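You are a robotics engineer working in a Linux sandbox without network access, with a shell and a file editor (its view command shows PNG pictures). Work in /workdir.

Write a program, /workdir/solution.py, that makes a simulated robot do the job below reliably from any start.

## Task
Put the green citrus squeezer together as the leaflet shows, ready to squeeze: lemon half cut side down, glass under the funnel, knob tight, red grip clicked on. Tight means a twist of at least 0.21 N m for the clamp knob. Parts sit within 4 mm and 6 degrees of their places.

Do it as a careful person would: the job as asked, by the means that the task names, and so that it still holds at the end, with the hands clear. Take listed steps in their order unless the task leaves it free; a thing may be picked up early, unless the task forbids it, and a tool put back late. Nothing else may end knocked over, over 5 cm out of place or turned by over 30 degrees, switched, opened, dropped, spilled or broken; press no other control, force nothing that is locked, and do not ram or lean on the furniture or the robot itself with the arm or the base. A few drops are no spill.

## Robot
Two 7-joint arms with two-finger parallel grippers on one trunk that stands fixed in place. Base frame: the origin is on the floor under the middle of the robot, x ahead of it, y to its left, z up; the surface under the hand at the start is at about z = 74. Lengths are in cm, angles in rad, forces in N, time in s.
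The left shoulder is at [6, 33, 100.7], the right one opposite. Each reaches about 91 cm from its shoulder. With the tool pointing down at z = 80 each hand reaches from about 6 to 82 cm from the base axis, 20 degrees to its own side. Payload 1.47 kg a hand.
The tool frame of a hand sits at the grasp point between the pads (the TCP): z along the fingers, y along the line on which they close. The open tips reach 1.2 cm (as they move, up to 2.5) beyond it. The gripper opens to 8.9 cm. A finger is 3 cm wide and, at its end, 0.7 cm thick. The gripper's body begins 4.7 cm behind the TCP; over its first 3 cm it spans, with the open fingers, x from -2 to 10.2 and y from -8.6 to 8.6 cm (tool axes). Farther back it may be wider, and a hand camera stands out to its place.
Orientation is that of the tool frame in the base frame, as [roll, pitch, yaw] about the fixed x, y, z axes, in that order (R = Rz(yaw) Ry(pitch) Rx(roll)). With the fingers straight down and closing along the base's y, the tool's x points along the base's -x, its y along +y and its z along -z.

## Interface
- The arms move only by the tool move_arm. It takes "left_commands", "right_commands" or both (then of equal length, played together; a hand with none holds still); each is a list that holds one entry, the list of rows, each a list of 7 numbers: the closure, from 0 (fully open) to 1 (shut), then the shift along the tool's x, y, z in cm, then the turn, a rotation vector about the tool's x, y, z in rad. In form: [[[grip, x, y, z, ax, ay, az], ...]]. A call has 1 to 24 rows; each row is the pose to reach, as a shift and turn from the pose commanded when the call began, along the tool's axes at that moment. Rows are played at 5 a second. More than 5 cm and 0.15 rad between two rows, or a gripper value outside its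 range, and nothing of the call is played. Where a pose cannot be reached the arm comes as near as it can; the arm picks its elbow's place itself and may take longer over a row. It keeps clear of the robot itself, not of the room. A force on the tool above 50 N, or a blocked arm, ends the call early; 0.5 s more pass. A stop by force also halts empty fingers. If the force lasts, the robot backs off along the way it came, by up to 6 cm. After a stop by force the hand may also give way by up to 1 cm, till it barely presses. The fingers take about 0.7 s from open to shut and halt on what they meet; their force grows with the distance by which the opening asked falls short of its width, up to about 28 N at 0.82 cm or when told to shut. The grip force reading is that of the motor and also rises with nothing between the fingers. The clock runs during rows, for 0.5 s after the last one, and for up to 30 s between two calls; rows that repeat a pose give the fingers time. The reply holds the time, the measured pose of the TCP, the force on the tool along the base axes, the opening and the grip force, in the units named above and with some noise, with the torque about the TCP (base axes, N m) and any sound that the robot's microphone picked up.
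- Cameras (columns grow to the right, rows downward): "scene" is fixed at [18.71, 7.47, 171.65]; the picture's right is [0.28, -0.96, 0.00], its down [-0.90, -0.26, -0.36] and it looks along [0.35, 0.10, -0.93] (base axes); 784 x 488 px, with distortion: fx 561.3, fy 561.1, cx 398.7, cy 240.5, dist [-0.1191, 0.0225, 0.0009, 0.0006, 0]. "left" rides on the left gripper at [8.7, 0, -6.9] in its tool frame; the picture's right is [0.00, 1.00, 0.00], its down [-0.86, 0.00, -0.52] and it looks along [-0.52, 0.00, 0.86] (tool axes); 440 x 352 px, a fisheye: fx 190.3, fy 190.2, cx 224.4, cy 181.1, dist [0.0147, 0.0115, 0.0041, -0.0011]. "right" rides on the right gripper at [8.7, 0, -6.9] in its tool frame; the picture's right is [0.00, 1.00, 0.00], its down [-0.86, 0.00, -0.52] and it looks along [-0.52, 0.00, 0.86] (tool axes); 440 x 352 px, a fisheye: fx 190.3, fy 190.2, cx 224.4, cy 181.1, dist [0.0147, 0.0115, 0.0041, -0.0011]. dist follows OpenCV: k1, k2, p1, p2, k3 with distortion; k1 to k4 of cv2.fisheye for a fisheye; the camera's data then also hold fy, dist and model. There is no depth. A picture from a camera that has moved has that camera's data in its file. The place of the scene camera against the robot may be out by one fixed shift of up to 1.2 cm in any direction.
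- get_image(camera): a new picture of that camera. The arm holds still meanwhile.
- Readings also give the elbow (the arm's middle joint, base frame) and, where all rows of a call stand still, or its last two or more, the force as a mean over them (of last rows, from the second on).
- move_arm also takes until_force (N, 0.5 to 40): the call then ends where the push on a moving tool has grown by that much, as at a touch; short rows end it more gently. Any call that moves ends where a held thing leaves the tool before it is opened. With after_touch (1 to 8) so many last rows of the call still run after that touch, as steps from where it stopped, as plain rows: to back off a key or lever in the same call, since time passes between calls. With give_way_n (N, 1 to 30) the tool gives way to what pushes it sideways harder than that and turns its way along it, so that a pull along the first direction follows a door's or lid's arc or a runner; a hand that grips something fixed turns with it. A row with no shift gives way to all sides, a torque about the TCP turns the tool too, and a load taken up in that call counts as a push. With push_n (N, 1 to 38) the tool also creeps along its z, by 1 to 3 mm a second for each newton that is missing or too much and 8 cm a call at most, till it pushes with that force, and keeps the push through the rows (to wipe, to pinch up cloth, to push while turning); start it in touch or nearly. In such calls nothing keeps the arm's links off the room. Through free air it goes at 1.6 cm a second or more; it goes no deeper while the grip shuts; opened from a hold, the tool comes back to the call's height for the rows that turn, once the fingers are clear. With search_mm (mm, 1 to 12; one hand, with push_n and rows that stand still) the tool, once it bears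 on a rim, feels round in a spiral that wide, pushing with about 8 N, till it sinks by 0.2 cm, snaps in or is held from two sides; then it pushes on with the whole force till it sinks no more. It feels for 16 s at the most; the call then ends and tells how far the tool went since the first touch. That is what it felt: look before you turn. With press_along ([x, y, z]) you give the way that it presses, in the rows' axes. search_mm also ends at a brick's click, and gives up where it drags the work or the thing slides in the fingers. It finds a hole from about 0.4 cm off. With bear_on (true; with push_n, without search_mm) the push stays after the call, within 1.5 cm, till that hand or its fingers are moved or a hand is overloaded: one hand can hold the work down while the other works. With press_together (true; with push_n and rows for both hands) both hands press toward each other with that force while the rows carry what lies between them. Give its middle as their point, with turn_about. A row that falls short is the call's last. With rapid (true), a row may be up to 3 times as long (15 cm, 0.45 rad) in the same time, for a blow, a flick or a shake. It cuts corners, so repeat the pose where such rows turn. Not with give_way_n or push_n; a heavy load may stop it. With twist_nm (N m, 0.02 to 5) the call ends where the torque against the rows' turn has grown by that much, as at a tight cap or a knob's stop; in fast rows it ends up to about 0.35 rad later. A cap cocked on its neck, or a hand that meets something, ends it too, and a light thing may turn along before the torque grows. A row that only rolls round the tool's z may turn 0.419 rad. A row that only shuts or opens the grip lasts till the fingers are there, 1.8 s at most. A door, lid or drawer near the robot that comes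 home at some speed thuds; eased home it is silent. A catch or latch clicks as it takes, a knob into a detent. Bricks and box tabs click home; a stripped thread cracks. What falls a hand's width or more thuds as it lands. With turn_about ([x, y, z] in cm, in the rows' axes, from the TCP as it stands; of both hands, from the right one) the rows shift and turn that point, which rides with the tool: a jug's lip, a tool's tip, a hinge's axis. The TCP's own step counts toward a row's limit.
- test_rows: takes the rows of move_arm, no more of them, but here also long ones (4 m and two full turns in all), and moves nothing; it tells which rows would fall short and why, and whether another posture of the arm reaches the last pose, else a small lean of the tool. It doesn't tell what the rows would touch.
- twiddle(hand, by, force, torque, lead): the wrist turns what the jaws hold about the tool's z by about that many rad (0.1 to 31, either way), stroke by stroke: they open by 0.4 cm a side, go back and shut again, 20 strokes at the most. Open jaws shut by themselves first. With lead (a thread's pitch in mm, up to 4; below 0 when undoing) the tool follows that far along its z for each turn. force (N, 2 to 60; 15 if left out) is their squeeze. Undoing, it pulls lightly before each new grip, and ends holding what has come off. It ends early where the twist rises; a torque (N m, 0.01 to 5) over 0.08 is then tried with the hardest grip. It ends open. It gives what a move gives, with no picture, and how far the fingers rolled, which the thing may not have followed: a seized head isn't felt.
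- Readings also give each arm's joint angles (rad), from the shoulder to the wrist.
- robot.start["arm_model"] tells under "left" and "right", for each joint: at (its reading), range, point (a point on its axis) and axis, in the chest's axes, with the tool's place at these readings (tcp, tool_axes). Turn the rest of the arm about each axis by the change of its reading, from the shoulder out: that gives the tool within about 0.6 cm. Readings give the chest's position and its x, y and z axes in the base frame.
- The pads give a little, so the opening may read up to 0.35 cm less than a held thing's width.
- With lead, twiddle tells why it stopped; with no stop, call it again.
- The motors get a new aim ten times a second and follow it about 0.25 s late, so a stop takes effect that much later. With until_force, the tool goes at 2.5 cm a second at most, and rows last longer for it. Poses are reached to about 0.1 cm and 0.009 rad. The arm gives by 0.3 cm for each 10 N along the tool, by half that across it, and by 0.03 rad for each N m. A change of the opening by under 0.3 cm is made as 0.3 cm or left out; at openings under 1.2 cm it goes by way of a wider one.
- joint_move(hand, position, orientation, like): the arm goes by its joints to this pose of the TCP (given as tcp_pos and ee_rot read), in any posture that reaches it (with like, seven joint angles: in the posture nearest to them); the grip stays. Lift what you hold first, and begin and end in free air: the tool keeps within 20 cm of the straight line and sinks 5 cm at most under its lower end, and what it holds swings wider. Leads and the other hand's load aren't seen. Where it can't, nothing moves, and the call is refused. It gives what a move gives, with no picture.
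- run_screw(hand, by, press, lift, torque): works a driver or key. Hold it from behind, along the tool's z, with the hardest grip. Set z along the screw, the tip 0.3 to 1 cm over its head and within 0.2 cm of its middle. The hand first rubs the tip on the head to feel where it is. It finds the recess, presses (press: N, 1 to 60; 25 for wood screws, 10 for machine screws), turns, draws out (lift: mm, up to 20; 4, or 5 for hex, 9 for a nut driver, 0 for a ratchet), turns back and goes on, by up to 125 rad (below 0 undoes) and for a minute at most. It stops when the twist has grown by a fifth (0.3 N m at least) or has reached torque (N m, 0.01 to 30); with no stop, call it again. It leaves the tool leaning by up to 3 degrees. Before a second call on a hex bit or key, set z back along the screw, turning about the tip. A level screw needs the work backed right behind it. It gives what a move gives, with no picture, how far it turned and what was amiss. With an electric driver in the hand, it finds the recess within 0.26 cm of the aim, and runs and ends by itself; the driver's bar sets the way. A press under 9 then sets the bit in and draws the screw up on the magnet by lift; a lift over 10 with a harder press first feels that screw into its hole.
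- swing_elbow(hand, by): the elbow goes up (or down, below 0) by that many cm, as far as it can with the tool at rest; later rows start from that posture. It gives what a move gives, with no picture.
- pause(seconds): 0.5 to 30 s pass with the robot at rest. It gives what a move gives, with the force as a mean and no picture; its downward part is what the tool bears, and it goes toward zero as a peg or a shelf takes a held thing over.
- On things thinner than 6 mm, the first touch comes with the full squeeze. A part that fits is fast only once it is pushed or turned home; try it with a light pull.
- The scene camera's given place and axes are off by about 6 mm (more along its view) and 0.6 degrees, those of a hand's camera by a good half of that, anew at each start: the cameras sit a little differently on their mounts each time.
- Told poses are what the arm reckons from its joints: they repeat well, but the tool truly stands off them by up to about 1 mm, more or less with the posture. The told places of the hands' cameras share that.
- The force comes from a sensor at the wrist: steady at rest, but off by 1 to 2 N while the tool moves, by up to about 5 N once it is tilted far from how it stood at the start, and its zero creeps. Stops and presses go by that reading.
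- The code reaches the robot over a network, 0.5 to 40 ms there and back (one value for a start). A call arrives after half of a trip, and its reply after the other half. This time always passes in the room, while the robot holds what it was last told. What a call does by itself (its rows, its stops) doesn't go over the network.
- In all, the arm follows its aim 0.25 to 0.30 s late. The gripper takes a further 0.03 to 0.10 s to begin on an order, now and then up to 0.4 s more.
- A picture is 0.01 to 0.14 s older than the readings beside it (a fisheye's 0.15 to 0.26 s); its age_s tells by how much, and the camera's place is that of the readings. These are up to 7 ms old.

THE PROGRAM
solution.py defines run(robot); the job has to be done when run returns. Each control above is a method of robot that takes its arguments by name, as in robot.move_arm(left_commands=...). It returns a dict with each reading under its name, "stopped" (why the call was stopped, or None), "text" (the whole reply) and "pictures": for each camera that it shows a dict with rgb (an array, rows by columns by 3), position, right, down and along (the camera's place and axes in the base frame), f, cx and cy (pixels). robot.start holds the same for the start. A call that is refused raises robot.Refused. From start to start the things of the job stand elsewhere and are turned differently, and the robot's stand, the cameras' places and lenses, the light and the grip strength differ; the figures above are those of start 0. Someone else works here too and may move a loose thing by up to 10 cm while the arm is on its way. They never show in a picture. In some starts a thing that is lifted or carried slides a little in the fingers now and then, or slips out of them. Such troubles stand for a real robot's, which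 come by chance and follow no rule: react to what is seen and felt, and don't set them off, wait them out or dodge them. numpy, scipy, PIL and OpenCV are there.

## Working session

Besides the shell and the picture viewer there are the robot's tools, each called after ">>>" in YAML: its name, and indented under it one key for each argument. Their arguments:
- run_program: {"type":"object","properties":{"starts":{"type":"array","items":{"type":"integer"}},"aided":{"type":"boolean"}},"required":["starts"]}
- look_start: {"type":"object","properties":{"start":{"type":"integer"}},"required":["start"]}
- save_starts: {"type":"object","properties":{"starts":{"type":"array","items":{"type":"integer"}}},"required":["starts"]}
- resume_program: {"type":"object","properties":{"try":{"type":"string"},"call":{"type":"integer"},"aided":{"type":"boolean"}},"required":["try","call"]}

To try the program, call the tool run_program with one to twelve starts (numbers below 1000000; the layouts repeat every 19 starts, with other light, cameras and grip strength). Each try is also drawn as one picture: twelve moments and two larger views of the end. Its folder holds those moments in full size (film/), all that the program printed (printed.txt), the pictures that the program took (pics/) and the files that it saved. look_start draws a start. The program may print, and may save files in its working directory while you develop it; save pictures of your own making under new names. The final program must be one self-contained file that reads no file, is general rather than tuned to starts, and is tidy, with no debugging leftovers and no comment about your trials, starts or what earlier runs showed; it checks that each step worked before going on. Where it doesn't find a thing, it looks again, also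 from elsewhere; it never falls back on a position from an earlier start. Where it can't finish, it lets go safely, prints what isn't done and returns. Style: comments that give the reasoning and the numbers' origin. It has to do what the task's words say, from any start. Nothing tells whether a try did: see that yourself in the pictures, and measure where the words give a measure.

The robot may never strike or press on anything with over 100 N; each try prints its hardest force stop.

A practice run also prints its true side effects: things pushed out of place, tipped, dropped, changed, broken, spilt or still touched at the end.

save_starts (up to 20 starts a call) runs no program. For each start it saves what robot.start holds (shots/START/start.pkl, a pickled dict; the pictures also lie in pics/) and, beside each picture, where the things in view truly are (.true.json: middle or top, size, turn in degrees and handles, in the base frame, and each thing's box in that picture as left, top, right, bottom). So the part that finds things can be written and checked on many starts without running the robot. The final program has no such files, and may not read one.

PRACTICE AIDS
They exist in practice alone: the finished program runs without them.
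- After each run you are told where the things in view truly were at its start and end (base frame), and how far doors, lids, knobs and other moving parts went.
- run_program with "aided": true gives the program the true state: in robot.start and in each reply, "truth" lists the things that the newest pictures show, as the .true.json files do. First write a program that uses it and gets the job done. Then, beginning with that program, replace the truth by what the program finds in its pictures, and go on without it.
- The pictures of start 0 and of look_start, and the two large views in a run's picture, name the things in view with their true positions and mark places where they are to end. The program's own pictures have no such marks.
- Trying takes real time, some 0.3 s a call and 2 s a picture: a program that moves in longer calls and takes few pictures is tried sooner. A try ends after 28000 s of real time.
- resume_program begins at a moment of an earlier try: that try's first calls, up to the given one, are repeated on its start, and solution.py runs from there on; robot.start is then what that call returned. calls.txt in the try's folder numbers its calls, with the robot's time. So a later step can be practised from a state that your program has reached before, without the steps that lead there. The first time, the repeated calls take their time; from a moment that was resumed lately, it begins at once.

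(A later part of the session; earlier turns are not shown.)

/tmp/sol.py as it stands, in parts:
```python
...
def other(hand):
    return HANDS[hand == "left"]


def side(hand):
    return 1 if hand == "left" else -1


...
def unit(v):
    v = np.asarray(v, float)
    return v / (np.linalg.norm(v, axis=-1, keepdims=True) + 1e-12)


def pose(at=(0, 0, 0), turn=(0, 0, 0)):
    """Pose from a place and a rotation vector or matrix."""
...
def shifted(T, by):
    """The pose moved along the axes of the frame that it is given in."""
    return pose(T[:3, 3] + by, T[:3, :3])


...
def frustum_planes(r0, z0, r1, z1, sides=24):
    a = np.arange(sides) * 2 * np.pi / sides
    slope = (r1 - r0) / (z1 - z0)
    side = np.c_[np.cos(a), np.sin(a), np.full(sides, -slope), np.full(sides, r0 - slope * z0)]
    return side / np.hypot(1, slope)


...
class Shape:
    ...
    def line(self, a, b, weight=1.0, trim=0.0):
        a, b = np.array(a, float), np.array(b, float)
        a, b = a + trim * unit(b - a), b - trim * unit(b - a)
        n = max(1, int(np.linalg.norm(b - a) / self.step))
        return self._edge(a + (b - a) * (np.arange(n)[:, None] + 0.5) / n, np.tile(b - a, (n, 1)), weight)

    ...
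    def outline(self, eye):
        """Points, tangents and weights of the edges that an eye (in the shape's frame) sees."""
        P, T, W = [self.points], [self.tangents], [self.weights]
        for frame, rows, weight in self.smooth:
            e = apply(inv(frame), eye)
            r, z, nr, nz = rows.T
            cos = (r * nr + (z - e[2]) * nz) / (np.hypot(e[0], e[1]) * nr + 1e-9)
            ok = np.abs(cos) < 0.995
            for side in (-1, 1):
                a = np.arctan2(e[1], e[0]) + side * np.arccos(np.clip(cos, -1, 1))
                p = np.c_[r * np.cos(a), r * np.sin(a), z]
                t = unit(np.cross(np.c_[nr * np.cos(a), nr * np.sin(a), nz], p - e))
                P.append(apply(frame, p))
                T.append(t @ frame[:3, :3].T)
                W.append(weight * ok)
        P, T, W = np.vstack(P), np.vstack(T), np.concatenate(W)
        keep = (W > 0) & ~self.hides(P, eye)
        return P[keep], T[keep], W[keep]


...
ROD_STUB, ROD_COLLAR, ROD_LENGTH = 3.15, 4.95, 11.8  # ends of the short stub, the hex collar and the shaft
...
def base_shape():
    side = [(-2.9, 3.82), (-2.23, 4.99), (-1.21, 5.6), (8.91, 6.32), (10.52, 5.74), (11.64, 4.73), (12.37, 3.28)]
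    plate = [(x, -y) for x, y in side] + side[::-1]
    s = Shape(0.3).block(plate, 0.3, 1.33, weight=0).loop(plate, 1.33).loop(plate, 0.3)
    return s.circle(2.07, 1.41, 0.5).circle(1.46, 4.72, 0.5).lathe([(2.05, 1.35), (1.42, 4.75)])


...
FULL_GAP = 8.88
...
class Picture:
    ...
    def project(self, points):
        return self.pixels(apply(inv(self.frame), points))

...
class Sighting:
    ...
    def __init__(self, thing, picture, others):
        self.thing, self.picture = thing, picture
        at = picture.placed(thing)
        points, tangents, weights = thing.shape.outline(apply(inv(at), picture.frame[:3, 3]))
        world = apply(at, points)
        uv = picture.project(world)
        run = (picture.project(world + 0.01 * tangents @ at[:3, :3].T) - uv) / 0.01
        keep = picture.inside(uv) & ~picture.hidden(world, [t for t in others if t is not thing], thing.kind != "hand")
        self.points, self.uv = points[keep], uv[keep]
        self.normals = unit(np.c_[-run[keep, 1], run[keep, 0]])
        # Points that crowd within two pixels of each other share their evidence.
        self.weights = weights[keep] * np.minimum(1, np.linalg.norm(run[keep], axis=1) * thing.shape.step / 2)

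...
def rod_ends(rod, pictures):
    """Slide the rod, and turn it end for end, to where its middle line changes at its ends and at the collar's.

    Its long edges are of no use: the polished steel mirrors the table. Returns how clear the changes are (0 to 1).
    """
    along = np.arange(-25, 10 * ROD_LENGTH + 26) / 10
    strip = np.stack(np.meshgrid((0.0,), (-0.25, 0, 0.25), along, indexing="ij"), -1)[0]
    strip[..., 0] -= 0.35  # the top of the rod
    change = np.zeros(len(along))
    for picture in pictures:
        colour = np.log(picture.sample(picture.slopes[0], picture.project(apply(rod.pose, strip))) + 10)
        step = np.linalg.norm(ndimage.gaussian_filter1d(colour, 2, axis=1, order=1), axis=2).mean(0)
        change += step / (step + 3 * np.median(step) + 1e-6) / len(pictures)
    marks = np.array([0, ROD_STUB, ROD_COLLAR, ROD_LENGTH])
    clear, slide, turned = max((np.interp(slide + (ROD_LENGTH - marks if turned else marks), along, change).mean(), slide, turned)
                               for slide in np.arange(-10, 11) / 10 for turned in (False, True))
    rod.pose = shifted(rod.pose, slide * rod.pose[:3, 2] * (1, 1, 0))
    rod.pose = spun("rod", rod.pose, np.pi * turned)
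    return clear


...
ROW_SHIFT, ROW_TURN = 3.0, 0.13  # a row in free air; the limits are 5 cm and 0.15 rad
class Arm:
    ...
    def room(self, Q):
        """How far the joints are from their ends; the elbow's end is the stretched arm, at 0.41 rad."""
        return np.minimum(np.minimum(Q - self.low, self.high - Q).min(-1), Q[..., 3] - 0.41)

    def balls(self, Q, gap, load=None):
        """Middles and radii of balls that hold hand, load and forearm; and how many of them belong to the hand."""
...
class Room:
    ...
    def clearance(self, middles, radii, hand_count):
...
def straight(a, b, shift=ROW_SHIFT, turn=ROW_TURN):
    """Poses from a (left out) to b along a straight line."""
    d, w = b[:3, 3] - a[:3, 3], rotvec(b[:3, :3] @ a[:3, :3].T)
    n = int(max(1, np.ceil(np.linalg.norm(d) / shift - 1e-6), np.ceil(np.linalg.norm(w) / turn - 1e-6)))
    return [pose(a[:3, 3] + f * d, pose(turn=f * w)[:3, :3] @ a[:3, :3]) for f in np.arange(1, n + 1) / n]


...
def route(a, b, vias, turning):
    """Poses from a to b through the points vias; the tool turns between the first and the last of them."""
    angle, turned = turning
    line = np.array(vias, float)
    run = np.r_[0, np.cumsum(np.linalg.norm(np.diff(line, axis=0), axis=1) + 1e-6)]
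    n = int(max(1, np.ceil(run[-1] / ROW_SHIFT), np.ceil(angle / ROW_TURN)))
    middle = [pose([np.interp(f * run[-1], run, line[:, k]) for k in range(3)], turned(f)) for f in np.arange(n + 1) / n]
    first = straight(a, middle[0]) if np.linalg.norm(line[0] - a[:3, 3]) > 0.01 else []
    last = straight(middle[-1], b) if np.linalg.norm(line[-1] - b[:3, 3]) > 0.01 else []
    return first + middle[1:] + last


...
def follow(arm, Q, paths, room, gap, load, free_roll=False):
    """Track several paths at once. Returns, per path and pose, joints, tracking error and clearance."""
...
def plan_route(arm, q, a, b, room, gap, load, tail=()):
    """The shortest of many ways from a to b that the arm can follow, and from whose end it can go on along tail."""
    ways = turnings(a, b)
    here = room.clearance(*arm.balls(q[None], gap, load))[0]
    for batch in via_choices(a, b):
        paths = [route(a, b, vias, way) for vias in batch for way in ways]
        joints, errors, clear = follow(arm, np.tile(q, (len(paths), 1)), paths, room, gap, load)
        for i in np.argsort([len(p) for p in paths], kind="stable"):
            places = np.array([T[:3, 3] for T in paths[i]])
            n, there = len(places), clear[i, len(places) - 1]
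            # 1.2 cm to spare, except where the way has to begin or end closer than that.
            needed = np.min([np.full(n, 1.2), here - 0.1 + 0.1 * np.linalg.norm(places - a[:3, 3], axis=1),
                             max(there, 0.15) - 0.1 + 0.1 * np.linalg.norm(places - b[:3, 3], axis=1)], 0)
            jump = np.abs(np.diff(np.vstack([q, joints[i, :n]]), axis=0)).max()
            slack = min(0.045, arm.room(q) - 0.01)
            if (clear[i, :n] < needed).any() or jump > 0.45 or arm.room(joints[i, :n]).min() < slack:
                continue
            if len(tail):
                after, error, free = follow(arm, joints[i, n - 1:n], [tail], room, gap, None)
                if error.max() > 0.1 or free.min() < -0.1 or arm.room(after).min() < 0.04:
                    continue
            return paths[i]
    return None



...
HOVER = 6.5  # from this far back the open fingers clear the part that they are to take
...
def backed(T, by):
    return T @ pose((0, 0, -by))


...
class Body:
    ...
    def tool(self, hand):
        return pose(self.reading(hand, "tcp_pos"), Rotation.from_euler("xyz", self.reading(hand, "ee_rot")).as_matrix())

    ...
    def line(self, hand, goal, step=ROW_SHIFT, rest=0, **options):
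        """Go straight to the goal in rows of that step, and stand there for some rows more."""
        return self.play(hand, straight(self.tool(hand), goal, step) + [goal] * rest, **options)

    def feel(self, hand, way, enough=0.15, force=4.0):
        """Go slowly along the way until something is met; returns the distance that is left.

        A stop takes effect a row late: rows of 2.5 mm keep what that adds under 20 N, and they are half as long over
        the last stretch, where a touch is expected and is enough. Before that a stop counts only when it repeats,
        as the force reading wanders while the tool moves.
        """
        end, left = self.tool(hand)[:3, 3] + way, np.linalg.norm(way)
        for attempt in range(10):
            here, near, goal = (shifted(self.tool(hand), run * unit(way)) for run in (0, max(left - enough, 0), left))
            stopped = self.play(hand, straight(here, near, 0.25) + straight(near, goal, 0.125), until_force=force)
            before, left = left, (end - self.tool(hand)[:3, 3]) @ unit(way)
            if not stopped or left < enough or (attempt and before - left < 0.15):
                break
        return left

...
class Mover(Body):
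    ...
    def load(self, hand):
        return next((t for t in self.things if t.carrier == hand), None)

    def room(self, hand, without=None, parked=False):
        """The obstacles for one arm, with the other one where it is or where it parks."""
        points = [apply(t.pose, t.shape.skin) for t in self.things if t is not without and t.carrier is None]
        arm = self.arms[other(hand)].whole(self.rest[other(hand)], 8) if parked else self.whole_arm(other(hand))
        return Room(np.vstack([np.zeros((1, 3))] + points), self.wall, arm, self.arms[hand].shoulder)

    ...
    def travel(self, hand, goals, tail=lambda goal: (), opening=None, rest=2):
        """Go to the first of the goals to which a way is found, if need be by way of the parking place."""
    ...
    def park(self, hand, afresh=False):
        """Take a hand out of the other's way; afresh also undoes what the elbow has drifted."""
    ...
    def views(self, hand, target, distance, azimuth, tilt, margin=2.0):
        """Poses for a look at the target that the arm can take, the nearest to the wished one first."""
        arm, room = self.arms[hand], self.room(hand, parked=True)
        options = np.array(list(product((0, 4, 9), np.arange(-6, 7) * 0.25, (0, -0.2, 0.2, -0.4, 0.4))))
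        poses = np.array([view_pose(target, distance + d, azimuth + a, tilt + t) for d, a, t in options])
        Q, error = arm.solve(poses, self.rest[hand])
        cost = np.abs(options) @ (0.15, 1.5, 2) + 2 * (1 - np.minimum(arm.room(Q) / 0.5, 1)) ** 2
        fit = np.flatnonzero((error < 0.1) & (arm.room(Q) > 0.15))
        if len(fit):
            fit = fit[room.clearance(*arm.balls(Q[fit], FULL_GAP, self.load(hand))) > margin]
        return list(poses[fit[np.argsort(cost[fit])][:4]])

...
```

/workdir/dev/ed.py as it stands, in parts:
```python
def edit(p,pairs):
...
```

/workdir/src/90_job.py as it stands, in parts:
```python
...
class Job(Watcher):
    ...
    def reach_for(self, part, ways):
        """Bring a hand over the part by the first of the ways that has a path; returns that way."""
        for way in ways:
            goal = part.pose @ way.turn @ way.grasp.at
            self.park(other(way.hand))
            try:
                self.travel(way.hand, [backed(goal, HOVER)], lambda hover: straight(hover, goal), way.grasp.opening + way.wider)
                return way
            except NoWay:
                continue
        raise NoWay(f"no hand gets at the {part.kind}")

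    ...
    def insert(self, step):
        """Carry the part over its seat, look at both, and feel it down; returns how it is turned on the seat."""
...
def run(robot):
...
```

```bash
cd /workdir; cat > /tmp/e.py <<'EOF'
import sys; sys.path.insert(0,'dev')
from ed import edit
edit('src/20_shape.py',[
('''    side = np.c_[np.cos(a), np.sin(a), np.full(sides, -slope), np.full(sides, r0 - slope * z0)]
    return side / np.hypot(1, slope)''','''    return np.c_[np.cos(a), np.sin(a), np.full(sides, -slope), np.full(sides, r0 - slope * z0)] / np.hypot(1, slope)'''),
('''            for side in (-1, 1):
                a = np.arctan2(e[1], e[0]) + side *''','''            for sign in (-1, 1):
                a = np.arctan2(e[1], e[0]) + sign *'''),
])
edit('src/30_parts.py',[
('''    side = [(-2.9''','''    half = [(-2.9'''),
('''for x, y in side] + side[::-1]''','''for x, y in half] + half[::-1]'''),
])
edit('src/40_vision.py',[
('''        run = (picture.project(''','''        drawn = (picture.project('''),
('''np.c_[-run[keep, 1], run[keep, 0]]''','''np.c_[-drawn[keep, 1], drawn[keep, 0]]'''),
('''np.linalg.norm(run[keep], axis=1)''','''np.linalg.norm(drawn[keep], axis=1)'''),
])
edit('src/45_top.py',[
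('''    clear, slide, turned = max((np.interp(slide + (ROD_LENGTH - marks if turned else marks), along, change).mean(), slide, turned)
                               for slide in np.arange(-10, 11) / 10 for turned in (False, True))
''','''    clear, slide, turned = max((np.interp(slide + ends, along, change).mean(), slide, turned)
                               for slide in np.arange(-10, 11) / 10 for turned, ends in enumerate((marks, ROD_LENGTH - marks)))
'''),
('''for slide in np.arange(-10, 11) / 10 for turned, ends in enumerate((marks, ROD_LENGTH - marks)))''',
'''for slide in np.arange(-10, 11) / 10
                               for turned, ends in enumerate((marks, ROD_LENGTH - marks)))'''),
])
edit('src/50_arm.py',[
('''    run = np.r_[0, np.cumsum(np.linalg.norm(np.diff(line, axis=0), axis=1) + 1e-6)]
    n = int(max(1, np.ceil(run[-1] / ROW_SHIFT), np.ceil(angle / ROW_TURN)))
    middle = [pose([np.interp(f * run[-1], run, line[:, k]) for k in range(3)], turned(f)) for f in np.arange(n + 1) / n]''',
'''    far = np.r_[0, np.cumsum(np.linalg.norm(np.diff(line, axis=0), axis=1) + 1e-6)]
    n = int(max(1, np.ceil(far[-1] / ROW_SHIFT), np.ceil(angle / ROW_TURN)))
    middle = [pose([np.interp(f * far[-1], far, line[:, k]) for k in range(3)], turned(f)) for f in np.arange(n + 1) / n]'''),
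('''        joints, errors, clear = follow(arm, np.tile''','''        joints, _, clear = follow(arm, np.tile'''),
])
edit('src/60_body.py',[
('''(shifted(self.tool(hand), run * unit(way)) for run in (0,''','''(shifted(self.tool(hand), far * unit(way)) for far in (0,'''),
])
edit('src/80_mover.py',[
('''        fit = np.flatnonzero((error < 0.1) & (arm.room(Q) > 0.15))
        if len(fit):
            fit = fit[room.clearance(*arm.balls(Q[fit], FULL_GAP, self.load(hand))) > margin]
        return list(poses[fit[np.argsort(cost[fit])][:4]])''','''        good = np.flatnonzero((error < 0.1) & (arm.room(Q) > 0.15))
        if len(good):
            good = good[room.clearance(*arm.balls(Q[good], FULL_GAP, self.load(hand))) > margin]
        return list(poses[good[np.argsort(cost[good])][:4]])'''),
])
edit('src/90_job.py',[
('''            self.park(other(way.hand))
            try:
                self.travel(way.hand, [backed(goal, HOVER)], lambda hover: straight(hover, goal), way.grasp.opening + way.wider)
''','''            opening = way.grasp.opening + way.wider
            self.park(other(way.hand))
            try:
                self.travel(way.hand, [backed(goal, HOVER)], lambda hover: straight(hover, goal), opening)
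'''),
])
EOF
python3 /tmp/e.py; python3 dev/build.py /tmp/sol.py; awk 'length>120{n++} END{print n}' /tmp/sol.py; cp dev/stub.py solution.py; dev/mk.sh; cat dev/ev.py
```

```text
2510 lines 125
22
"""summary of a dev run: troubles, seated values, knob"""
import sys,glob,re
for d in sorted(glob.glob(f'/workdir/runs/{sys.argv[1]}_*')):
    L=open(d+'/notes.txt').read().split('\n')
    op=[l for l in L if '   opened' in l]; pr=[l for l in L if ' press ' in l]
    tw=[float(l.split('twist')[1].split()[1]) for l in L if '   twist' in l]
    print(d[-8:], 'knob',op[-1].split('opened')[1] if op else None,'max',max(tw) if tw else None,'press',pr[-1].split('press')[1].split()[0] if pr else None,
      'eased',sum(' eased ' in l for l in L),'searched',sum(' searched ' in l for l in L))
    for l in L:
        if 'TROUBLE' in l or 'SLID' in l: print('   ',l[:150])
```

>>> run_program:
  starts: [100,101,102,103,104,105]
  aided: true

```text
start 100: the program ran to its end; ended at 1226 s after 561 calls; force stops 1, the hardest at 50 N; side effects: none; picture: runs/045_start100/film.png
truly, at the start (base frame, cm): squeezer stand middle [55.5, 7.0, 85.8], turned -1.0 degrees; drip dish middle [38.6, 15.3, 74.7], turned 151.0 degrees; juice glass middle [38.3, 4.3, 76.8], turned 176.0 degrees; spacer sleeve middle [63.9, -5.6, 76.4], turned -36.0 degrees; spacer sleeve middle [67.7, 5.4, 76.4], turned -52.0 degrees; funnel bracket middle [49.8, 36.4, 74.9], turned -102.0 degrees; juice funnel middle [60.1, 22.8, 76.2], turned 78.0 degrees; round strainer middle [35.6, -11.8, 74.8], turned 139.0 degrees; small lemon half middle [38.7, -21.8, 75.7], turned 167.0 degrees; squeezer head middle [53.5, -16.2, 78.1], turned 85.0 degrees; lever rod middle [57.8,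 -28.2, 74.7], turned 81.0 degrees; clamp knob middle [36.1, -2.7, 75.0], turned -116.0 degrees; lever grip middle [69.9, -18.2, 75.2], turned -104.0 degrees
truly, at the end (base frame, cm): squeezer stand middle [48.9, 9.6, 85.8], turned -2.0 degrees; drip dish middle [48.9, 8.1, 76.1], turned -46.0 degrees; juice glass middle [48.9, 8.0, 78.5], turned 55.0 degrees; spacer sleeve middle [49.1, 14.4, 87.8], turned -143.0 degrees; spacer sleeve middle [49.1, 14.3, 81.2], turned -56.0 degrees; funnel bracket middle [49.0, 9.9, 84.5], turned -2.0 degrees; juice funnel middle [48.9, 8.0, 84.4], turned -149.0 degrees; round strainer middle [48.9, 7.9, 86.7], turned 17.0 degrees; small lemon half middle [48.8, 8.1, 87.8], turned 45.0 degrees; squeezer head middle [49.5, 10.4, 94.3], turned -2.0 degrees; lever rod middle [52.0, 11.8, 101.0], turned 102.0 degrees; clamp knob middle [49.1, 14.3, 97.2], turned 14.0 degrees; lever grip middle [52.2, 14.1, 106.8], turned -78.0 degrees; mill paddle middle [40.2, 56.0, 78.7], turned -90.0 degrees; crank knob middle [41.2, 45.5, 75.6], turned -90.0 degrees; thumb nut middle [50.2, 52.0, 74.6], turned -90.0 degrees
17 survey the stand not where expected
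DONE 1226.2 cpu 68

start 101: the program ran to its end; ended at 1298 s after 586 calls; force stops 0; side effects: none; picture: runs/045_start101/film.png
truly, at the start (base frame, cm): squeezer stand middle [53.7, 10.0, 85.8], turned -86.0 degrees; drip dish middle [41.7, 45.8, 74.7], turned -154.0 degrees; juice glass middle [37.2, 22.9, 76.8], turned 176.0 degrees; spacer sleeve middle [48.9, 25.6, 76.4], turned -32.0 degrees; spacer sleeve middle [65.7, 16.9, 76.4], turned 166.0 degrees; funnel bracket middle [61.5, 40.0, 74.9], turned -27.0 degrees; juice funnel middle [59.2, 26.5, 76.2], turned -24.0 degrees; round strainer middle [39.4, 7.5, 74.8], turned -1.0 degrees; small lemon half middle [52.6, -11.3, 75.7], turned -15.0 degrees; squeezer head middle [53.2, -2.6, 78.1], turned 88.0 degrees; lever rod middle [61.4, -14.3, 74.7], turned 65.0 degrees; clamp knob middle [36.6, -19.7, 75.0], turned -129.0 degrees; lever grip middle [39.3, -1.1, 75.2], turned -81.0 degrees
truly, at the end (base frame, cm): squeezer stand middle [53.3, 16.1, 85.8], turned -85.0 degrees; drip dish middle [51.7, 15.8, 76.1], turned -75.0 degrees; juice glass middle [51.9, 16.0, 78.5], turned 90.0 degrees; funnel bracket middle [53.6, 16.1, 84.5], turned -85.0 degrees; juice funnel middle [51.9, 16.0, 84.4], turned -19.0 degrees; round strainer middle [52.0, 15.9, 86.7], turned 34.0 degrees; small lemon half middle [51.8, 16.1, 87.8], turned 64.0 degrees; squeezer head middle [54.2, 15.6, 94.3], turned -85.0 degrees; lever rod middle [55.8, 13.3, 101.0], turned 93.0 degrees; clamp knob middle [58.0, 16.5, 97.2], turned -61.0 degrees; lever grip middle [58.2, 13.4, 106.8], turned 106.0 degrees; crank knob middle [41.2, 60.5, 75.6], turned -90.0 degrees; crown nut middle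 [50.2, 60.5, 74.8], turned -90.0 degrees; mill paddle middle [40.2, 71.0, 78.7], turned -90.0 degrees; cup deck middle [55.7, -60.8, 75.7], turned -90.0 degrees; thumb nut middle [50.2, 67.0, 74.6], turned -90.0 degrees
17 survey the stand not where expected
185 3bracket
546 11grip the grip lies the other way round None []
DONE 1298.0 cpu 82

start 102: the program ran to its end; ended at 1753 s after 783 calls; force stops 0; side effects: none; picture: runs/045_start102/film.png
truly, at the start (base frame, cm): squeezer stand middle [65.0, 16.5, 85.8], turned 85.0 degrees; drip dish middle [36.9, 29.6, 74.7], turned 174.0 degrees; juice glass middle [37.5, 48.1, 76.8], turned -103.0 degrees; spacer sleeve middle [44.9, 11.3, 76.4], turned 56.0 degrees; spacer sleeve middle [67.1, 28.6, 76.4], turned 8.0 degrees; funnel bracket middle [61.7, 46.0, 74.9], turned 125.0 degrees; juice funnel middle [46.8, 28.6, 76.2], turned 89.0 degrees; round strainer middle [46.3, 3.1, 74.8], turned -107.0 degrees; small lemon half middle [69.1, 0.3, 75.7], turned -122.0 degrees; squeezer head middle [36.6, -20.4, 78.1], turned 24.0 degrees; lever rod middle [56.2, -8.1, 74.7], turned 71.0 degrees; clamp knob middle [39.0, -8.3, 75.0], turned 64.0 degrees; lever grip middle [45.7, -6.7, 75.2], turned -60.0 degrees; crank knob middle [41.2, 60.5, 75.6], turned -90.0 degrees; crown nut middle [50.2, 60.5, 74.8], turned -90.0 degrees
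truly, at the end (base frame, cm): squeezer stand middle [58.6, 21.9, 85.8], turned 88.0 degrees; drip dish middle [60.1, 21.8, 76.1], turned -173.0 degrees; juice glass middle [60.0, 21.8, 78.5], turned 75.0 degrees; spacer sleeve middle [53.9, 22.0, 87.8], turned 159.0 degrees; spacer sleeve middle [53.9, 22.1, 81.2], turned 6.0 degrees; funnel bracket middle [58.3, 21.9, 84.5], turned 88.0 degrees; juice funnel middle [60.1, 21.8, 84.4], turned 71.0 degrees; round strainer middle [60.2, 21.8, 86.7], turned 154.0 degrees; small lemon half middle [60.1, 21.9, 89.2], turned 132.0 degrees; squeezer head middle [57.8, 22.5, 94.3], turned 88.0 degrees; lever rod middle [56.4, 24.9, 101.0], turned -88.0 degrees; clamp knob middle [53.9, 22.0, 97.2], turned -19.0 degrees; lever grip middle [54.1, 24.9, 106.8], turned 90.0 degrees; crank knob middle [41.2, 60.5, 75.6], turned -90.0 degrees; crown nut middle [50.2, 60.5, 74.8], turned -90.0 degrees; mill paddle middle [40.2, 71.0, 78.7], turned -90.0 degrees
24 survey the stand not where expected
213 4funnel the left hand can't leave the table None []
219 4funnel the left hand can't leave the table None []
237 4funnel no way for the left hand None []
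280 5strainer no way for the left hand None []
305 5strainer the strainer not where expected None ['thud']
318 5strainer the strainer not where expected None ['thud']
['lemon not seen to sit right'] 1752.8 cpu 180

start 103: the program ran to its end; ended at 1200 s after 578 calls; force stops 0; side effects: none; picture: runs/045_start103/film.png
truly, at the start (base frame, cm): squeezer stand middle [60.3, -0.9, 85.8], turned -93.0 degrees; drip dish middle [52.9, 32.1, 74.7], turned 157.0 degrees; juice glass middle [72.0, 23.2, 76.8], turned 59.0 degrees; spacer sleeve middle [70.6, -11.2, 76.4], turned -43.0 degrees; spacer sleeve middle [72.1, 3.8, 76.4], turned -179.0 degrees; funnel bracket middle [60.1, 15.9, 74.9], turned -99.0 degrees; juice funnel middle [43.4, 6.0, 76.2], turned -95.0 degrees; round strainer middle [45.0, -7.9, 74.8], turned -81.0 degrees; small lemon half middle [48.7, -32.1, 75.7], turned -119.0 degrees; squeezer head middle [56.7, -14.8, 78.1], turned 114.0 degrees; lever rod middle [69.8, -23.2, 74.7], turned 90.0 degrees; clamp knob middle [44.6, -22.1, 75.0], turned 53.0 degrees; lever grip middle [62.7, -25.3, 75.2], turned -106.0 degrees
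truly, at the end (base frame, cm): squeezer stand middle [60.3, -0.9, 85.8], turned -93.0 degrees; drip dish middle [58.8, -0.7, 76.1], turned 153.0 degrees; juice glass middle [58.8, -0.7, 78.5], turned 11.0 degrees; spacer sleeve middle [64.9, -1.2, 87.8], turned -122.0 degrees; spacer sleeve middle [65.0, -1.1, 81.2], turned 148.0 degrees; funnel bracket middle [60.6, -0.9, 84.5], turned -94.0 degrees; juice funnel middle [58.8, -0.7, 84.4], turned 111.0 degrees; round strainer middle [58.7, -0.6, 86.7], turned 95.0 degrees; small lemon half middle [59.0, -0.6, 87.8], turned 57.0 degrees; squeezer head middle [61.1, -1.5, 94.3], turned -94.0 degrees; lever rod middle [62.4, -4.0, 101.0], turned 86.0 degrees; clamp knob middle [65.0, -1.1, 97.2], turned -75.0 degrees; lever grip middle [64.7, -4.1, 106.8], turned -109.0 degrees; mill paddle middle [45.2, 56.0, 78.7], turned -90.0 degrees; crank knob middle [46.2, 45.5, 75.6], turned -90.0 degrees; thumb nut middle [55.2, 52.0, 74.6], turned -90.0 degrees
DONE 1199.8 cpu 65

start 104: the program ran to its end; ended at 1147 s after 545 calls; force stops 0; side effects: none; picture: runs/045_start104/film.png
truly, at the start (base frame, cm): squeezer stand middle [52.0, -1.9, 85.8], turned 168.0 degrees; drip dish middle [37.5, -4.0, 74.7], turned -37.0 degrees; juice glass middle [46.8, 13.3, 76.8], turned -68.0 degrees; spacer sleeve middle [62.0, -20.6, 76.4], turned 133.0 degrees; spacer sleeve middle [48.5, 27.6, 76.4], turned -171.0 degrees; funnel bracket middle [67.4, 14.2, 74.9], turned 179.0 degrees; juice funnel middle [67.3, 0.9, 76.2], turned 132.0 degrees; round strainer middle [60.9, -37.3, 74.8], turned 137.0 degrees; small lemon half middle [41.3, -38.1, 75.7], turned 76.0 degrees; squeezer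 head middle [46.9, -26.2, 78.1], turned -66.0 degrees; lever rod middle [70.3, -25.6, 74.7], turned 98.0 degrees; clamp knob middle [40.7, -14.3, 75.0], turned 113.0 degrees; lever grip middle [64.4, -8.2, 75.2], turned -82.0 degrees; crank knob middle [41.2, 40.5, 75.6], turned -90.0 degrees; crown nut middle [50.2, 40.5, 74.8], turned -90.0 degrees; thumb nut middle [50.2, 47.0, 74.6], turned -90.0 degrees
truly, at the end (base frame, cm): squeezer stand middle [52.0, -1.9, 85.8], turned 168.0 degrees; drip dish middle [52.3, -0.5, 76.1], turned -170.0 degrees; juice glass middle [52.3, -0.4, 78.5], turned -146.0 degrees; spacer sleeve middle [51.0, -6.5, 81.2], turned 106.0 degrees; spacer sleeve middle [51.0, -6.5, 87.8], turned -153.0 degrees; funnel bracket middle [51.9, -2.2, 84.5], turned 168.0 degrees; juice funnel middle [52.3, -0.4, 84.4], turned 74.0 degrees; round strainer middle [52.3, -0.3, 86.7], turned -172.0 degrees; small lemon half middle [52.3, -0.6, 87.8], turned -133.0 degrees; squeezer head middle [51.2, -2.6, 94.3], turned 167.0 degrees; lever rod middle [48.6, -3.5, 101.0], turned -27.0 degrees; clamp knob middle [51.0, -6.5, 97.2], turned -8.0 degrees; lever grip middle [48.1, -5.7, 106.8], turned -40.0 degrees; mill paddle middle [40.2, 51.0, 78.7], turned -90.0 degrees; crank knob middle [41.2, 40.5, 75.6], turned -90.0 degrees; thumb nut middle [50.2, 52.5, 74.6], turned -90.0 degrees
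189 5strainer
491 11grip the grip not where expected None []
506 11grip the grip lies the other way round None []
DONE 1146.8 cpu 65

start 105: the program ran to its end; ended at 711 s after 298 calls; force stops 0; side effects: none; picture: runs/045_start105/film.png
truly, at the start (base frame, cm): squeezer stand middle [57.8, -0.5, 85.8], turned -90.0 degrees; drip dish middle [36.9, 18.1, 74.7], turned 149.0 degrees; juice glass middle [36.0, 28.0, 76.8], turned -3.0 degrees; spacer sleeve middle [58.6, 10.1, 76.4], turned -49.0 degrees; spacer sleeve middle [69.3, 12.1, 76.4], turned -23.0 degrees; funnel bracket middle [59.8, 31.4, 74.9], turned -82.0 degrees; juice funnel middle [54.5, 18.6, 76.2], turned 13.0 degrees; round strainer middle [42.4, -12.6, 74.8], turned 180.0 degrees; small lemon half middle [42.4, -24.1, 75.7], turned -34.0 degrees; squeezer head middle [54.0, -17.9, 78.1], turned -112.0 degrees; lever rod middle [68.5, -24.2, 74.7], turned 86.0 degrees; clamp knob middle [55.3, -29.1, 75.0], turned 169.0 degrees; lever grip middle [39.2, -0.2, 75.2], turned 70.0 degrees; crank knob middle [41.2, 45.5, 75.6], turned -90.0 degrees; crown nut middle [50.2, 45.5, 74.8], turned -90.0 degrees
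truly, at the end (base frame, cm): squeezer stand middle [57.8, -0.5, 85.8], turned -90.0 degrees; drip dish middle [56.4, -0.7, 76.1], turned -17.0 degrees; juice glass middle [56.4, -0.5, 78.5], turned -109.0 degrees; spacer sleeve middle [62.5, -0.5, 81.2], turned -18.0 degrees; spacer sleeve middle [69.3, 12.1, 76.4], turned -23.0 degrees; funnel bracket middle [58.1, -0.5, 84.4], turned -90.0 degrees; juice funnel middle [51.9, 32.2, 76.2], turned 57.0 degrees; round strainer middle [42.4, -12.6, 74.8], turned 180.0 degrees; small lemon half middle [42.4, -24.1, 75.7], turned -34.0 degrees; squeezer head middle [54.0, -17.9, 78.1], turned -112.0 degrees; lever rod middle [68.5, -24.2, 74.7], turned 86.0 degrees; clamp knob middle [55.3, -29.1, 75.0], turned 169.0 degrees; lever grip middle [39.2, -0.2, 75.2], turned 70.0 degrees; mill paddle middle [40.2, 56.0, 78.7], turned -90.0 degrees; crank knob middle [41.2, 45.5, 75.6], turned -90.0 degrees; thumb nut middle [50.2, 52.0, 74.6], turned -90.0 degrees
166 4funnel no way for the left hand None []
186 4funnel no way for the left hand None []
204 4funnel no way for the left hand None []
222 4funnel no way for the left hand None []
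238 4funnel no way for the left hand None []
256 4funnel no way for the left hand None []
274 4funnel no way for the left hand None []
291 4funnel no way for the left hand None []
STUCK 4funnel 291 no way for the left hand
```

```bash
cd /workdir; python3 dev/ev.py 045; sed -n '/== state 4/,$p' runs/045_start105/notes.txt | grep -v near | cut -c1-190 | head -40; echo; grep -B12 -A3 -m1 "hardest" runs/045_start100/notes.txt | cut -c1-250
```

```text
start100 knob  37.78 0.35 max 0.36 press 15.73 eased 12 searched 2
      17 p5       40 TROUBLE the stand not where expected
start101 knob  38.19 0.37 max 0.37 press 14.40 eased 12 searched 4
      17 p5       40 TROUBLE the stand not where expected
     185 p47     452 SLID
     546 p124   1213 TROUBLE the grip lies the other way round None []
start102 knob  38.58 0.38 max 0.37 press 20.81 eased 12 searched 2
      24 p7       56 TROUBLE the stand not where expected
     213 p55     514 TROUBLE the left hand can't leave the table None []
     219 p55     539 TROUBLE the left hand can't leave the table None []
     237 p58     580 TROUBLE no way for the left hand None []
     280 p68     674 TROUBLE no way for the left hand None []
     305 p73     737 TROUBLE the strainer not where expected None ['thud']
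     318 p78     772 TROUBLE the strainer not where expected None ['thud']
start103 knob  38.34 0.49 max 0.48 press 25.63 eased 12 searched 0
start104 knob  38.15 0.37 max 0.37 press 13.51 eased 11 searched 2
     189 p49     446 SLID
     491 p111   1026 TROUBLE the grip not where expected None []
     506 p116   1070 TROUBLE the grip lies the other way round None []
start105 knob None max None press None eased 5 searched 1
     166 p44     378 TROUBLE no way for the left hand None []
     186 p47     430 TROUBLE no way for the left hand None []
     204 p50     477 TROUBLE no way for the left hand None []
     222 p53     524 TROUBLE no way for the left hand None []
     238 p56     562 TROUBLE no way for the left hand None []
     256 p59     604 TROUBLE no way for the left hand None []
     274 p62     646 TROUBLE no way for the left hand None []
     291 p65     686 TROUBLE no way for the left hand None []
 147 p38     339 == state 4 call 147 cpu 38
 149 p38     347      >> move_arm {'left hand out of reach, approached as far as the arm can': 'row 5 (row 5: joint 6 at its end (1 is at the shoulder); short by 1.8 cm and 0.052 rad)'}
 154 p41     356 restand 3 0.61 [0.10 -0.08 0.01]
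 155 p41     360 reach funnel left 7 8 [54.61 18.59 85.99] tilt 0.24 cost 0.92
 156 p42     360 hover funnel 0.62 [0.08 -0.02 -0.05 | -0.0 -0.0 -0.0]
 156 p42     360        true-mine [-0.18 0.10 0.07] yaw 13.0 tilt 0
 160 p42     369 closed funnel 7.06 28.20
 164 p44     372 hold 125.41 125.59 [0.01 -0.00 -0.03 | 0.0 0.2 0.0] [0.02 -0.00 -0.03]
 164 p44     372        true-mine [-0.10 0.10 0.08] yaw 13.0 tilt 0
 166 p44     378 TROUBLE no way for the left hand None []
 168 p44     390      >> move_arm {'stopped': "stopped in row 15 (left hand): the force on the tool changed by as much as was asked; the commanded pose now lies on the row's line, as far alo
 169 p44     392      >> move_arm {'stopped': "stopped in row 4 (left hand): the force on the tool changed by as much as was asked; the commanded pose now lies on the row's line, as far alon
 174 p44     411 reach funnel left 8 8 [52.99 31.76 86.08] tilt 8.09 cost 0.91
 175 p45     411 hover funnel 0.66 [0.13 -0.08 -0.09 | -0.0 -0.0 -0.0]
 175 p45     411        true-mine [-0.14 0.03 0.10] yaw 43.0 tilt 0
 179 p45     419 closed funnel 6.98 27.60
 183 p47     422 hold 105.66 106.25 [-0.00 0.00 -0.01 | -0.0 0.0 0.0] [-0.00 0.00 -0.01]
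 183 p47     422        true-mine [-0.13 0.09 0.07] yaw 43.0 tilt 0
 186 p47     430 TROUBLE no way for the left hand None []
 188 p47     442      >> move_arm {'stopped': "stopped in row 16 (left hand): the force on the tool changed by as much as was asked; the commanded pose now lies on the row's line, as far alo
 193 p47     459 reach funnel left 8 8 [53.02 31.99 86.09] tilt 8.02 cost 0.91
 194 p48     459 hover funnel 0.68 [0.01 0.01 -0.08 | -0.0 -0.0 -0.0]
 194 p48     459        true-mine [-0.10 -0.01 0.09] yaw -92.0 tilt 0
 198 p48     467 closed funnel 7.06 27.90
 202 p50     470 hold 99.76 100.06 [-0.01 0.00 0.00 | -0.0 -0.2 0.0] [-0.01 0.00 0.00]
 202 p50     470        true-mine [0.01 0.03 0.10] yaw -92.0 tilt 0
 204 p50     477 TROUBLE no way for the left hand None []
 206 p50     489      >> move_arm {'stopped': "stopped in row 16 (left hand): the force on the tool changed by as much as was asked; the commanded pose now lies on the row's line, as far alo
 211 p50     506 reach funnel left 8 8 [53.06 32.04 86.10] tilt 8.08 cost 0.91
 212 p51     506 hover funnel 0.67 [0.13 0.08 -0.08 | -0.0 -0.0 -0.0]
 212 p51     506        true-mine [-0.07 0.06 0.09] yaw 117.0 tilt 0
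 216 p51     514 closed funnel 6.95 27.70
 220 p53     517 hold 98.90 100.14 [0.00 -0.00 -0.00 | -0.0 -0.1 0.0] [-0.01 -0.00 -0.00]
 220 p53     517        true-mine [-0.08 0.06 0.10] yaw 118.0 tilt 0
 222 p53     524 TROUBLE no way for the left hand None []
 224 p53     536      >> move_arm {'stopped': "stopped in row 16 (left hand): the force on the tool changed by as much as was asked; the commanded pose now lies on the row's line, as far alo
 227 p53     546 reach funnel left 7 8 [51.97 32.04 85.89] tilt 0.19 cost 0.91
 228 p54     546 hover funnel 0.57 [0.13 0.05 -0.03 | -0.0 0.0 0.0]
 228 p54     546        true-mine [-0.18 -0.01 0.04] yaw -32.0 tilt 0
 232 p54     554 closed funnel 6.98 27.70

  63 p22     185   near stand 0.75 222.50
  67 p22     194 closed dish 5.92 27.50
  71 p24     197 hold 93.47 93.80 [-0.00 -0.00 -0.01 | 0.0 0.3 -0.0] [0.01 -0.00 -0.01]
  71 p24     197        true-mine [0.00 -0.04 0.01] yaw 151.0 tilt 0
  78 p25     221 hold 87.46 94.63 [-0.02 0.01 -0.04 | -0.0 0.6 0.0] [-0.00 0.01 -0.04]
  78 p25     221        true-mine [-0.01 -0.02 0.07] yaw -43.0 tilt 0
  78 p25     221 stand 0.31 0.59 221.50 [-0.13 0.07 0.00]
  82 p25     224 eased [0.03 -0.03 0.41 | -0.0 -0.1 30.2] 0.00 [-0.02 -0.08 -0.00]
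  83 p25     226 eased [0.04 -0.04 0.31 | -0.0 -0.1 30.2] 0.10 [-0.05 -0.06 0.01]
  84 p25     227 eased [0.01 -0.02 0.20 | -0.0 -0.1 30.2] 0.10 [-0.01 -0.05 0.01]
  85 p25     228 eased [0.04 -0.04 0.07 | -0.0 -0.1 30.2] 0.40 [0.02 -0.07 0.01]
  86 p25     229 eased [0.04 -0.02 0.06 | 0.1 -0.0 30.2] 2.20 [0.04 -0.12 -0.00]
  87 p25     230      >> move_arm {'stopped': 'stopped in row 1 (right hand): the force on the tool passed its limit at 50 N (the readings are from after the stop); the commanded pose is now the measured one', 'stops so far': '1, the hardest at 50 N'
  88 p25     232      >> move_arm {'stops so far': '1, the hardest at 50 N'}
  89 p26     232 seated 1 0.71 [-0.09 0.16 0.33] 0.61
  90 p26     238      >> move_arm {'stops so far': '1, the hardest at 50 N'}
```

```bash
cd /workdir; sed -n '/== state 4/,/== state 7/p' runs/045_start102/notes.txt | grep -v "near\|eased" | cut -c1-170
```

```text
 189 p49     447 == state 4 call 189 cpu 53
 195 p52     460 restand 3 0.65 [0.10 -0.00 0.01]
 198 p52     475 reach funnel left 7 16 [46.83 28.48 85.88] tilt 0.25 cost 0.87
 199 p53     475 hover funnel 0.66 [0.03 -0.03 -0.03 | -0.0 -0.0 0.0]
 199 p53     475        true-mine [-0.03 0.11 0.11] yaw 89.0 tilt 0
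 203 p53     484 closed funnel 6.99 27.90
 207 p55     486 hold 107.83 107.98 [0.00 -0.00 -0.00 | 0.1 0.1 0.0] [0.01 -0.01 -0.00]
 207 p55     486        true-mine [-0.03 0.04 0.08] yaw 88.0 tilt 0
 213 p55     514 TROUBLE the left hand can't leave the table None []
 216 p55     534      >> move_arm {'left hand out of reach, approached as far as the arm can': 'row 23 (row 23: joint 5, 6 at its end (1 is at the shoulder); short by 0.4
 217 p55     535      >> move_arm {'left hand out of reach, approached as far as the arm can': 'row 1 (row 1: joint 5, 6 at its end (1 is at the shoulder); short by 0.5 c
 218 p55     538      >> move_arm {'left hand out of reach, approached as far as the arm can': 'row 3 (row 3: joint 5, 6 at its end (1 is at the shoulder); short by 0.4 c
 219 p55     539      >> move_arm {'left hand out of reach, approached as far as the arm can': 'row 1 (row 1: joint 5, 6 at its end (1 is at the shoulder); short by 2.5 c
 219 p55     539 TROUBLE the left hand can't leave the table None []
 222 p55     552      >> move_arm {'stopped': "stopped in row 16 (left hand): the force on the tool changed by as much as was asked; the commanded pose now lies on the ro
 226 p55     563 reach funnel left 7 8 [51.97 40.03 86.00] tilt 0.17 cost 0.87
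 227 p56     563 hover funnel 0.62 [-0.00 -0.06 -0.01 | 0.0 0.0 0.0]
 227 p56     563        true-mine [-0.05 0.03 0.02] yaw -107.0 tilt 0
 231 p56     572 closed funnel 6.96 28.00
 235 p58     574 hold 101.96 104.59 [-0.01 -0.00 0.03 | -0.0 0.4 0.0] [0.01 -0.00 0.03]
 235 p58     574        true-mine [-0.04 -0.00 0.03] yaw -107.0 tilt 0
 237 p58     580 TROUBLE no way for the left hand None []
 239 p58     592      >> move_arm {'stopped': "stopped in row 15 (left hand): the force on the tool changed by as much as was asked; the commanded pose now lies on the ro
 240 p58     593      >> move_arm {'stopped': "stopped in row 4 (left hand): the force on the tool changed by as much as was asked; the commanded pose now lies on the row
 243 p58     603 reach funnel left 7 8 [51.97 46.01 85.95] tilt 0.33 cost 0.87
 244 p59     603 hover funnel 0.60 [-0.04 0.03 0.01 | -0.0 0.0 0.0]
 244 p59     603        true-mine [-0.06 0.02 -0.00] yaw -2.0 tilt 0
 248 p59     611 closed funnel 6.96 27.70
 252 p61     614 hold 109.98 109.92 [0.00 -0.00 -0.00 | -0.0 0.1 0.0] [0.01 0.00 -0.00]
 252 p61     614        true-mine [0.03 -0.00 0.06] yaw -2.0 tilt 0
 254 p62     620 hold 117.27 117.85 [0.00 -0.00 -0.00 | 0.1 -0.0 0.0] [0.00 -0.00 -0.00]
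 254 p62     620        true-mine [0.03 0.06 0.01] yaw 71.0 tilt 0
 254 p62     620 stand 0.52 0.70 278.67 [-0.05 -0.13 0.00]
 257 p62     626      >> move_arm {'stopped': "stopped in row 20 (left hand): the force on the tool changed by as much as was asked; the commanded pose now lies on the ro
 257 p62     626 lowered 0.15 [-0.60 0.10 0.30]
 260 p63     629 seated 1 0.73 [0.06 0.07 -0.14] 2.01
 260 p63     629        true-mine [-0.01 0.01 0.11] yaw 71.0 tilt 2 | stand true-mine [-0.10 0.07 -0.22] yaw 88.0 tilt 0
 260 p63     629 == state 5 call 260 cpu 87
 266 p65     644 host funnel 2 0.65 [-0.20 0.04 0.08 | 1.7 1.7 0.0]
 268 p65     654 reach strainer left 8 16 [47.38 3.16 83.47] tilt 8.02 cost 1.14
 269 p66     654 hover strainer 0.74 [0.01 -0.01 0.03 | -0.0 0.0 -0.0]
 269 p66     654        true-mine [-0.04 -0.01 -0.08] yaw -107.0 tilt 0
 273 p66     663 closed strainer 6.23 28.10
 277 p68     665 hold 170.08 170.75 [0.00 -0.00 -0.02 | -0.1 0.1 0.0] [0.01 -0.00 -0.02]
 277 p68     665        true-mine [-0.01 -0.01 0.02] yaw -107.0 tilt 0
 280 p68     674 TROUBLE no way for the left hand None []
 282 p68     687      >> move_arm {'stopped': "stopped in row 14 (left hand): the force on the tool changed by as much as was asked; the commanded pose now lies on the ro
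 283 p68     688      >> move_arm {'stopped': "stopped in row 4 (left hand): the force on the tool changed by as much as was asked; the commanded pose now lies on the row
 291 p70     706 host funnel 2 0.61 [0.04 0.07 0.10 | 0.8 0.2 -0.0]
 293 p70     714 reach strainer left 8 8 [52.99 47.77 83.45] tilt 7.79 cost 1.12
 294 p71     714 hover strainer 0.72 [0.10 0.08 0.01 | 0.0 0.0 0.0]
 294 p71     714        true-mine [0.01 -0.03 -0.05] yaw 133.0 tilt 0
 298 p71     722 closed strainer 6.23 27.70
 302 p73     725 hold 181.33 181.27 [0.00 -0.00 -0.01 | -0.0 0.1 0.0] [0.00 -0.00 -0.01]
 302 p73     725        true-mine [-0.08 -0.06 -0.04] yaw 133.0 tilt 0
 304 p73     736      >> move_arm {'stopped': 'stopped in row 11 (left hand): the held thing left the tool; the commanded pose is now the measured one', 'heard': 'thud', 
 305 p73     737 TROUBLE the strainer not where expected None ['thud']
 315 p77     762 host funnel 2 0.66 [-0.01 0.01 -0.04 | 0.4 -0.5 -0.0]
 317 p77     772 reach strainer left 8 8 [44.16 47.73 83.47] tilt 8.19 cost 1.11
 318 p78     772 hover strainer 0.39 [-0.11 -0.18 0.06 | -0.0 0.0 0.0]
 318 p78     772        true-mine [-0.05 -0.10 -0.07] yaw 156.0 tilt 180
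 318 p78     772 TROUBLE the strainer not where expected None ['thud']
 329 p82     800 host funnel 2 0.64 [0.03 -0.00 -0.03 | -0.7 0.1 -0.0]
 332 p82     815 reach strainer left 8 8 [43.94 47.58 83.45] tilt 8.42 cost 1.11
 333 p83     815 hover strainer 0.48 [-0.17 -0.05 0.02 | 0.0 0.0 -0.0]
 333 p83     815        true-mine [0.16 0.02 -0.11] yaw 156.0 tilt 180
 337 p83     824 closed strainer 6.23 28.40
 341 p85     826 hold 113.70 114.53 [0.00 -0.00 -0.00 | 0.0 -0.1 -0.0] [-0.00 -0.00 -0.00]
 341 p85     826        true-mine [0.19 0.06 -0.04] yaw 156.0 tilt 180
 343 p86     832 hold 107.08 107.83 [-0.01 -0.00 -0.01 | 0.1 0.2 -0.0] [-0.00 -0.00 -0.01]
 343 p86     832        true-mine [0.22 0.04 -0.11] yaw 155.0 tilt 177
 343 p86     832 stand 0.54 0.61 210.95 [-0.07 0.14 -0.01]
 356 p87     846 seated 1 0.42 [0.48 0.15 0.37] 5.30
 363 p89     867 seated 3 0.41 [0.11 -0.05 -0.03] 3.33
 363 p89     867        true-mine [0.16 0.05 0.00] yaw 154.0 tilt 178 | stand true-mine [-0.10 0.07 -0.22] yaw 88.0 tilt 0
 363 p89     867 == state 6 call 363 cpu 106
 366 p89     882 reach lemon left 4 16 [68.86 1.36 82.99] tilt 8.08 cost 2.61
 367 p90     882 hover lemon 0.81 [-0.11 0.03 -0.01 | -0.0 0.0 -0.0]
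 367 p90     882        true-mine [0.08 0.02 0.23] yaw -122.0 tilt 0
 376 p90     894 closed lemon 4.61 11.70
 380 p92     897 hold 44.20 46.55 [-0.01 -0.00 0.00 | 0.0 -0.5 -0.0] [-0.02 -0.00 0.00]
 380 p92     897        true-mine [0.04 0.07 0.13] yaw -122.0 tilt 0
 383 p93     904 hold 42.49 48.76 [0.09 -0.00 -0.00 | -0.0 -3.3 0.0] [0.02 -0.00 -0.01]
 383 p93     904        true-mine [0.09 0.01 0.14] yaw 131.0 tilt 0
 383 p93     904 stand 0.62 0.64 176.27 [-0.03 -0.02 0.01]
 386 p93     907 lowered 1.55 [-0.20 0.00 2.20]
 389 p94     910 seated 1 0.26 [0.03 0.20 0.01] 0.00
 396 p96     931 seated 3 0.14 [0.15 0.22 0.04] 0.00
 483 p132   1161        true-mine [0.09 0.01 1.66] yaw 131.0 tilt 2 | stand true-mine [-0.10 0.07 -0.22] yaw 88.0 tilt 0
 483 p132   1161 == state 7 call 483 cpu 166
```

```bash
cd /workdir; sed -n '/== state 0/,/== state 1/p' runs/045_start100/notes.txt | grep -v "near" | cut -c1-330 | grep -v "stops so far': '1, the hardest at 50 N'}$"; grep -m1 -B6 hardest runs/037_start81/notes.txt | cut -c1-260; sed -n '72,90p' runs/045_start100/calls.txt | cut -c1-200; cat dev/x1.py; ls runs/045_start100/ runs/045_start100/film
```

```text
  60 p21     174 == state 0 call 60 cpu 36
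  62 p21     185 reach dish right 7 8 [38.66 15.27 82.93] tilt 0.12 cost 0.92
  63 p22     185 hover dish 0.74 [0.01 0.12 0.01 | 0.0 0.0 0.0]
  63 p22     185        true-mine [-0.03 -0.05 0.05] yaw 151.0 tilt 0
  67 p22     194 closed dish 5.92 27.50
  71 p24     197 hold 93.47 93.80 [-0.00 -0.00 -0.01 | 0.0 0.3 -0.0] [0.01 -0.00 -0.01]
  71 p24     197        true-mine [0.00 -0.04 0.01] yaw 151.0 tilt 0
  78 p25     221 hold 87.46 94.63 [-0.02 0.01 -0.04 | -0.0 0.6 0.0] [-0.00 0.01 -0.04]
  78 p25     221        true-mine [-0.01 -0.02 0.07] yaw -43.0 tilt 0
  78 p25     221 stand 0.31 0.59 221.50 [-0.13 0.07 0.00]
  82 p25     224 eased [0.03 -0.03 0.41 | -0.0 -0.1 30.2] 0.00 [-0.02 -0.08 -0.00]
  83 p25     226 eased [0.04 -0.04 0.31 | -0.0 -0.1 30.2] 0.10 [-0.05 -0.06 0.01]
  84 p25     227 eased [0.01 -0.02 0.20 | -0.0 -0.1 30.2] 0.10 [-0.01 -0.05 0.01]
  85 p25     228 eased [0.04 -0.04 0.07 | -0.0 -0.1 30.2] 0.40 [0.02 -0.07 0.01]
  86 p25     229 eased [0.04 -0.02 0.06 | 0.1 -0.0 30.2] 2.20 [0.04 -0.12 -0.00]
  87 p25     230      >> move_arm {'stopped': 'stopped in row 1 (right hand): the force on the tool passed its limit at 50 N (the readings are from after the stop); the commanded pose is now the measured one', 'stops so far': '1, the hardest at 50 N', 'stopped in row 1 (right hand)': 'the forc
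  89 p26     232 seated 1 0.71 [-0.09 0.16 0.33] 0.61
  97 p28     258 seated 3 0.64 [0.00 0.08 0.05] 1.00
  97 p28     258        true-mine [-0.03 0.02 0.02] yaw -43.0 tilt 0 | stand true-mine [0.00 0.00 -0.25] yaw 1.0 tilt 0
  97 p28     258 == state 1 call 97 cpu 42
  56 p17     171 closed dish 5.92 28.40
  60 p19     174 hold 92.29 93.69 [-0.01 0.00 -0.01 | -0.0 0.4 0.0] [-0.00 0.00 -0.01]
  60 p19     174        true-mine [0.03 0.02 0.09] yaw 151.0 tilt 0
  63 p20     184 hold 77.94 93.32 [0.06 -0.00 0.04 | -0.0 -1.7 0.0] [0.00 -0.00 0.04]
  63 p20     184        true-mine [0.05 -0.00 0.10] yaw -135.0 tilt 0
  63 p20     184 stand 0.42 0.61 233.50 [-0.10 0.07 0.01]
  66 p20     187      >> move_arm {'stopped': 'stopped in row 6 (left hand): the force on the tool passed its limit at 50 N (the readings are from after the stop); the commanded pose is now the measured one', 'stops so far': '1, the hardest at 50 N', 'stopped 
72 204.8 s move_arm
73 206.4 s move_arm
74 208.1 s joint_move
75 214.3 s move_arm
76 219.7 s move_arm
77 220.7 s move_arm
78 220.7 s get_image
79 221.6 s move_arm
80 222.3 s move_arm
81 223.3 s move_arm
82 224.5 s move_arm
83 225.7 s move_arm
84 226.8 s move_arm
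85 228.0 s move_arm
86 229.2 s move_arm
87 230.1 s move_arm
88 232.1 s move_arm
89 232.1 s get_image
90 237.9 s move_arm
from drv import *
def st(run,k):
    j=pickle.load(open(f'/workdir/runs/{run}/state_{k}.pkl','rb'))
    for t in j.things: t.shape=t.shape or SHAPES[t.kind]
    return j
if __name__=='__main__':
  b,P=pics('024_start0')
  last=None
  for n,p in P.items():
    t=[t['centre'] for t in p.truth if 'stand' in t['name']]
    if t and t[0]!=last: print(n,p.tag,p.call,p.read['clock'],t,p.tools[p.camera.name][:3,3]); last=t[0]
  j=st('024_start0',0); step=j.step(*STEPS[0]); print(j.seatable(step))
runs/045_start100/:
calls.txt
film
film.png
notes.txt
pics
pics.pkl
printed.txt
solution.py
start.pkl
state_0.pkl
state_1.pkl
state_10.pkl
state_11.pkl
state_12.pkl
state_2.pkl
state_3.pkl
state_4.pkl
state_5.pkl
state_6.pkl
state_7.pkl
state_8.pkl
state_9.pkl

runs/045_start100/film:
00_0s.png
01_40s.png
02_70s.png
03_118s.png
04_205s.png
05_290s.png
06_374s.png
07_527s.png
08_727s.png
09_953s.png
10_1059s.png
11_1226s.png
```

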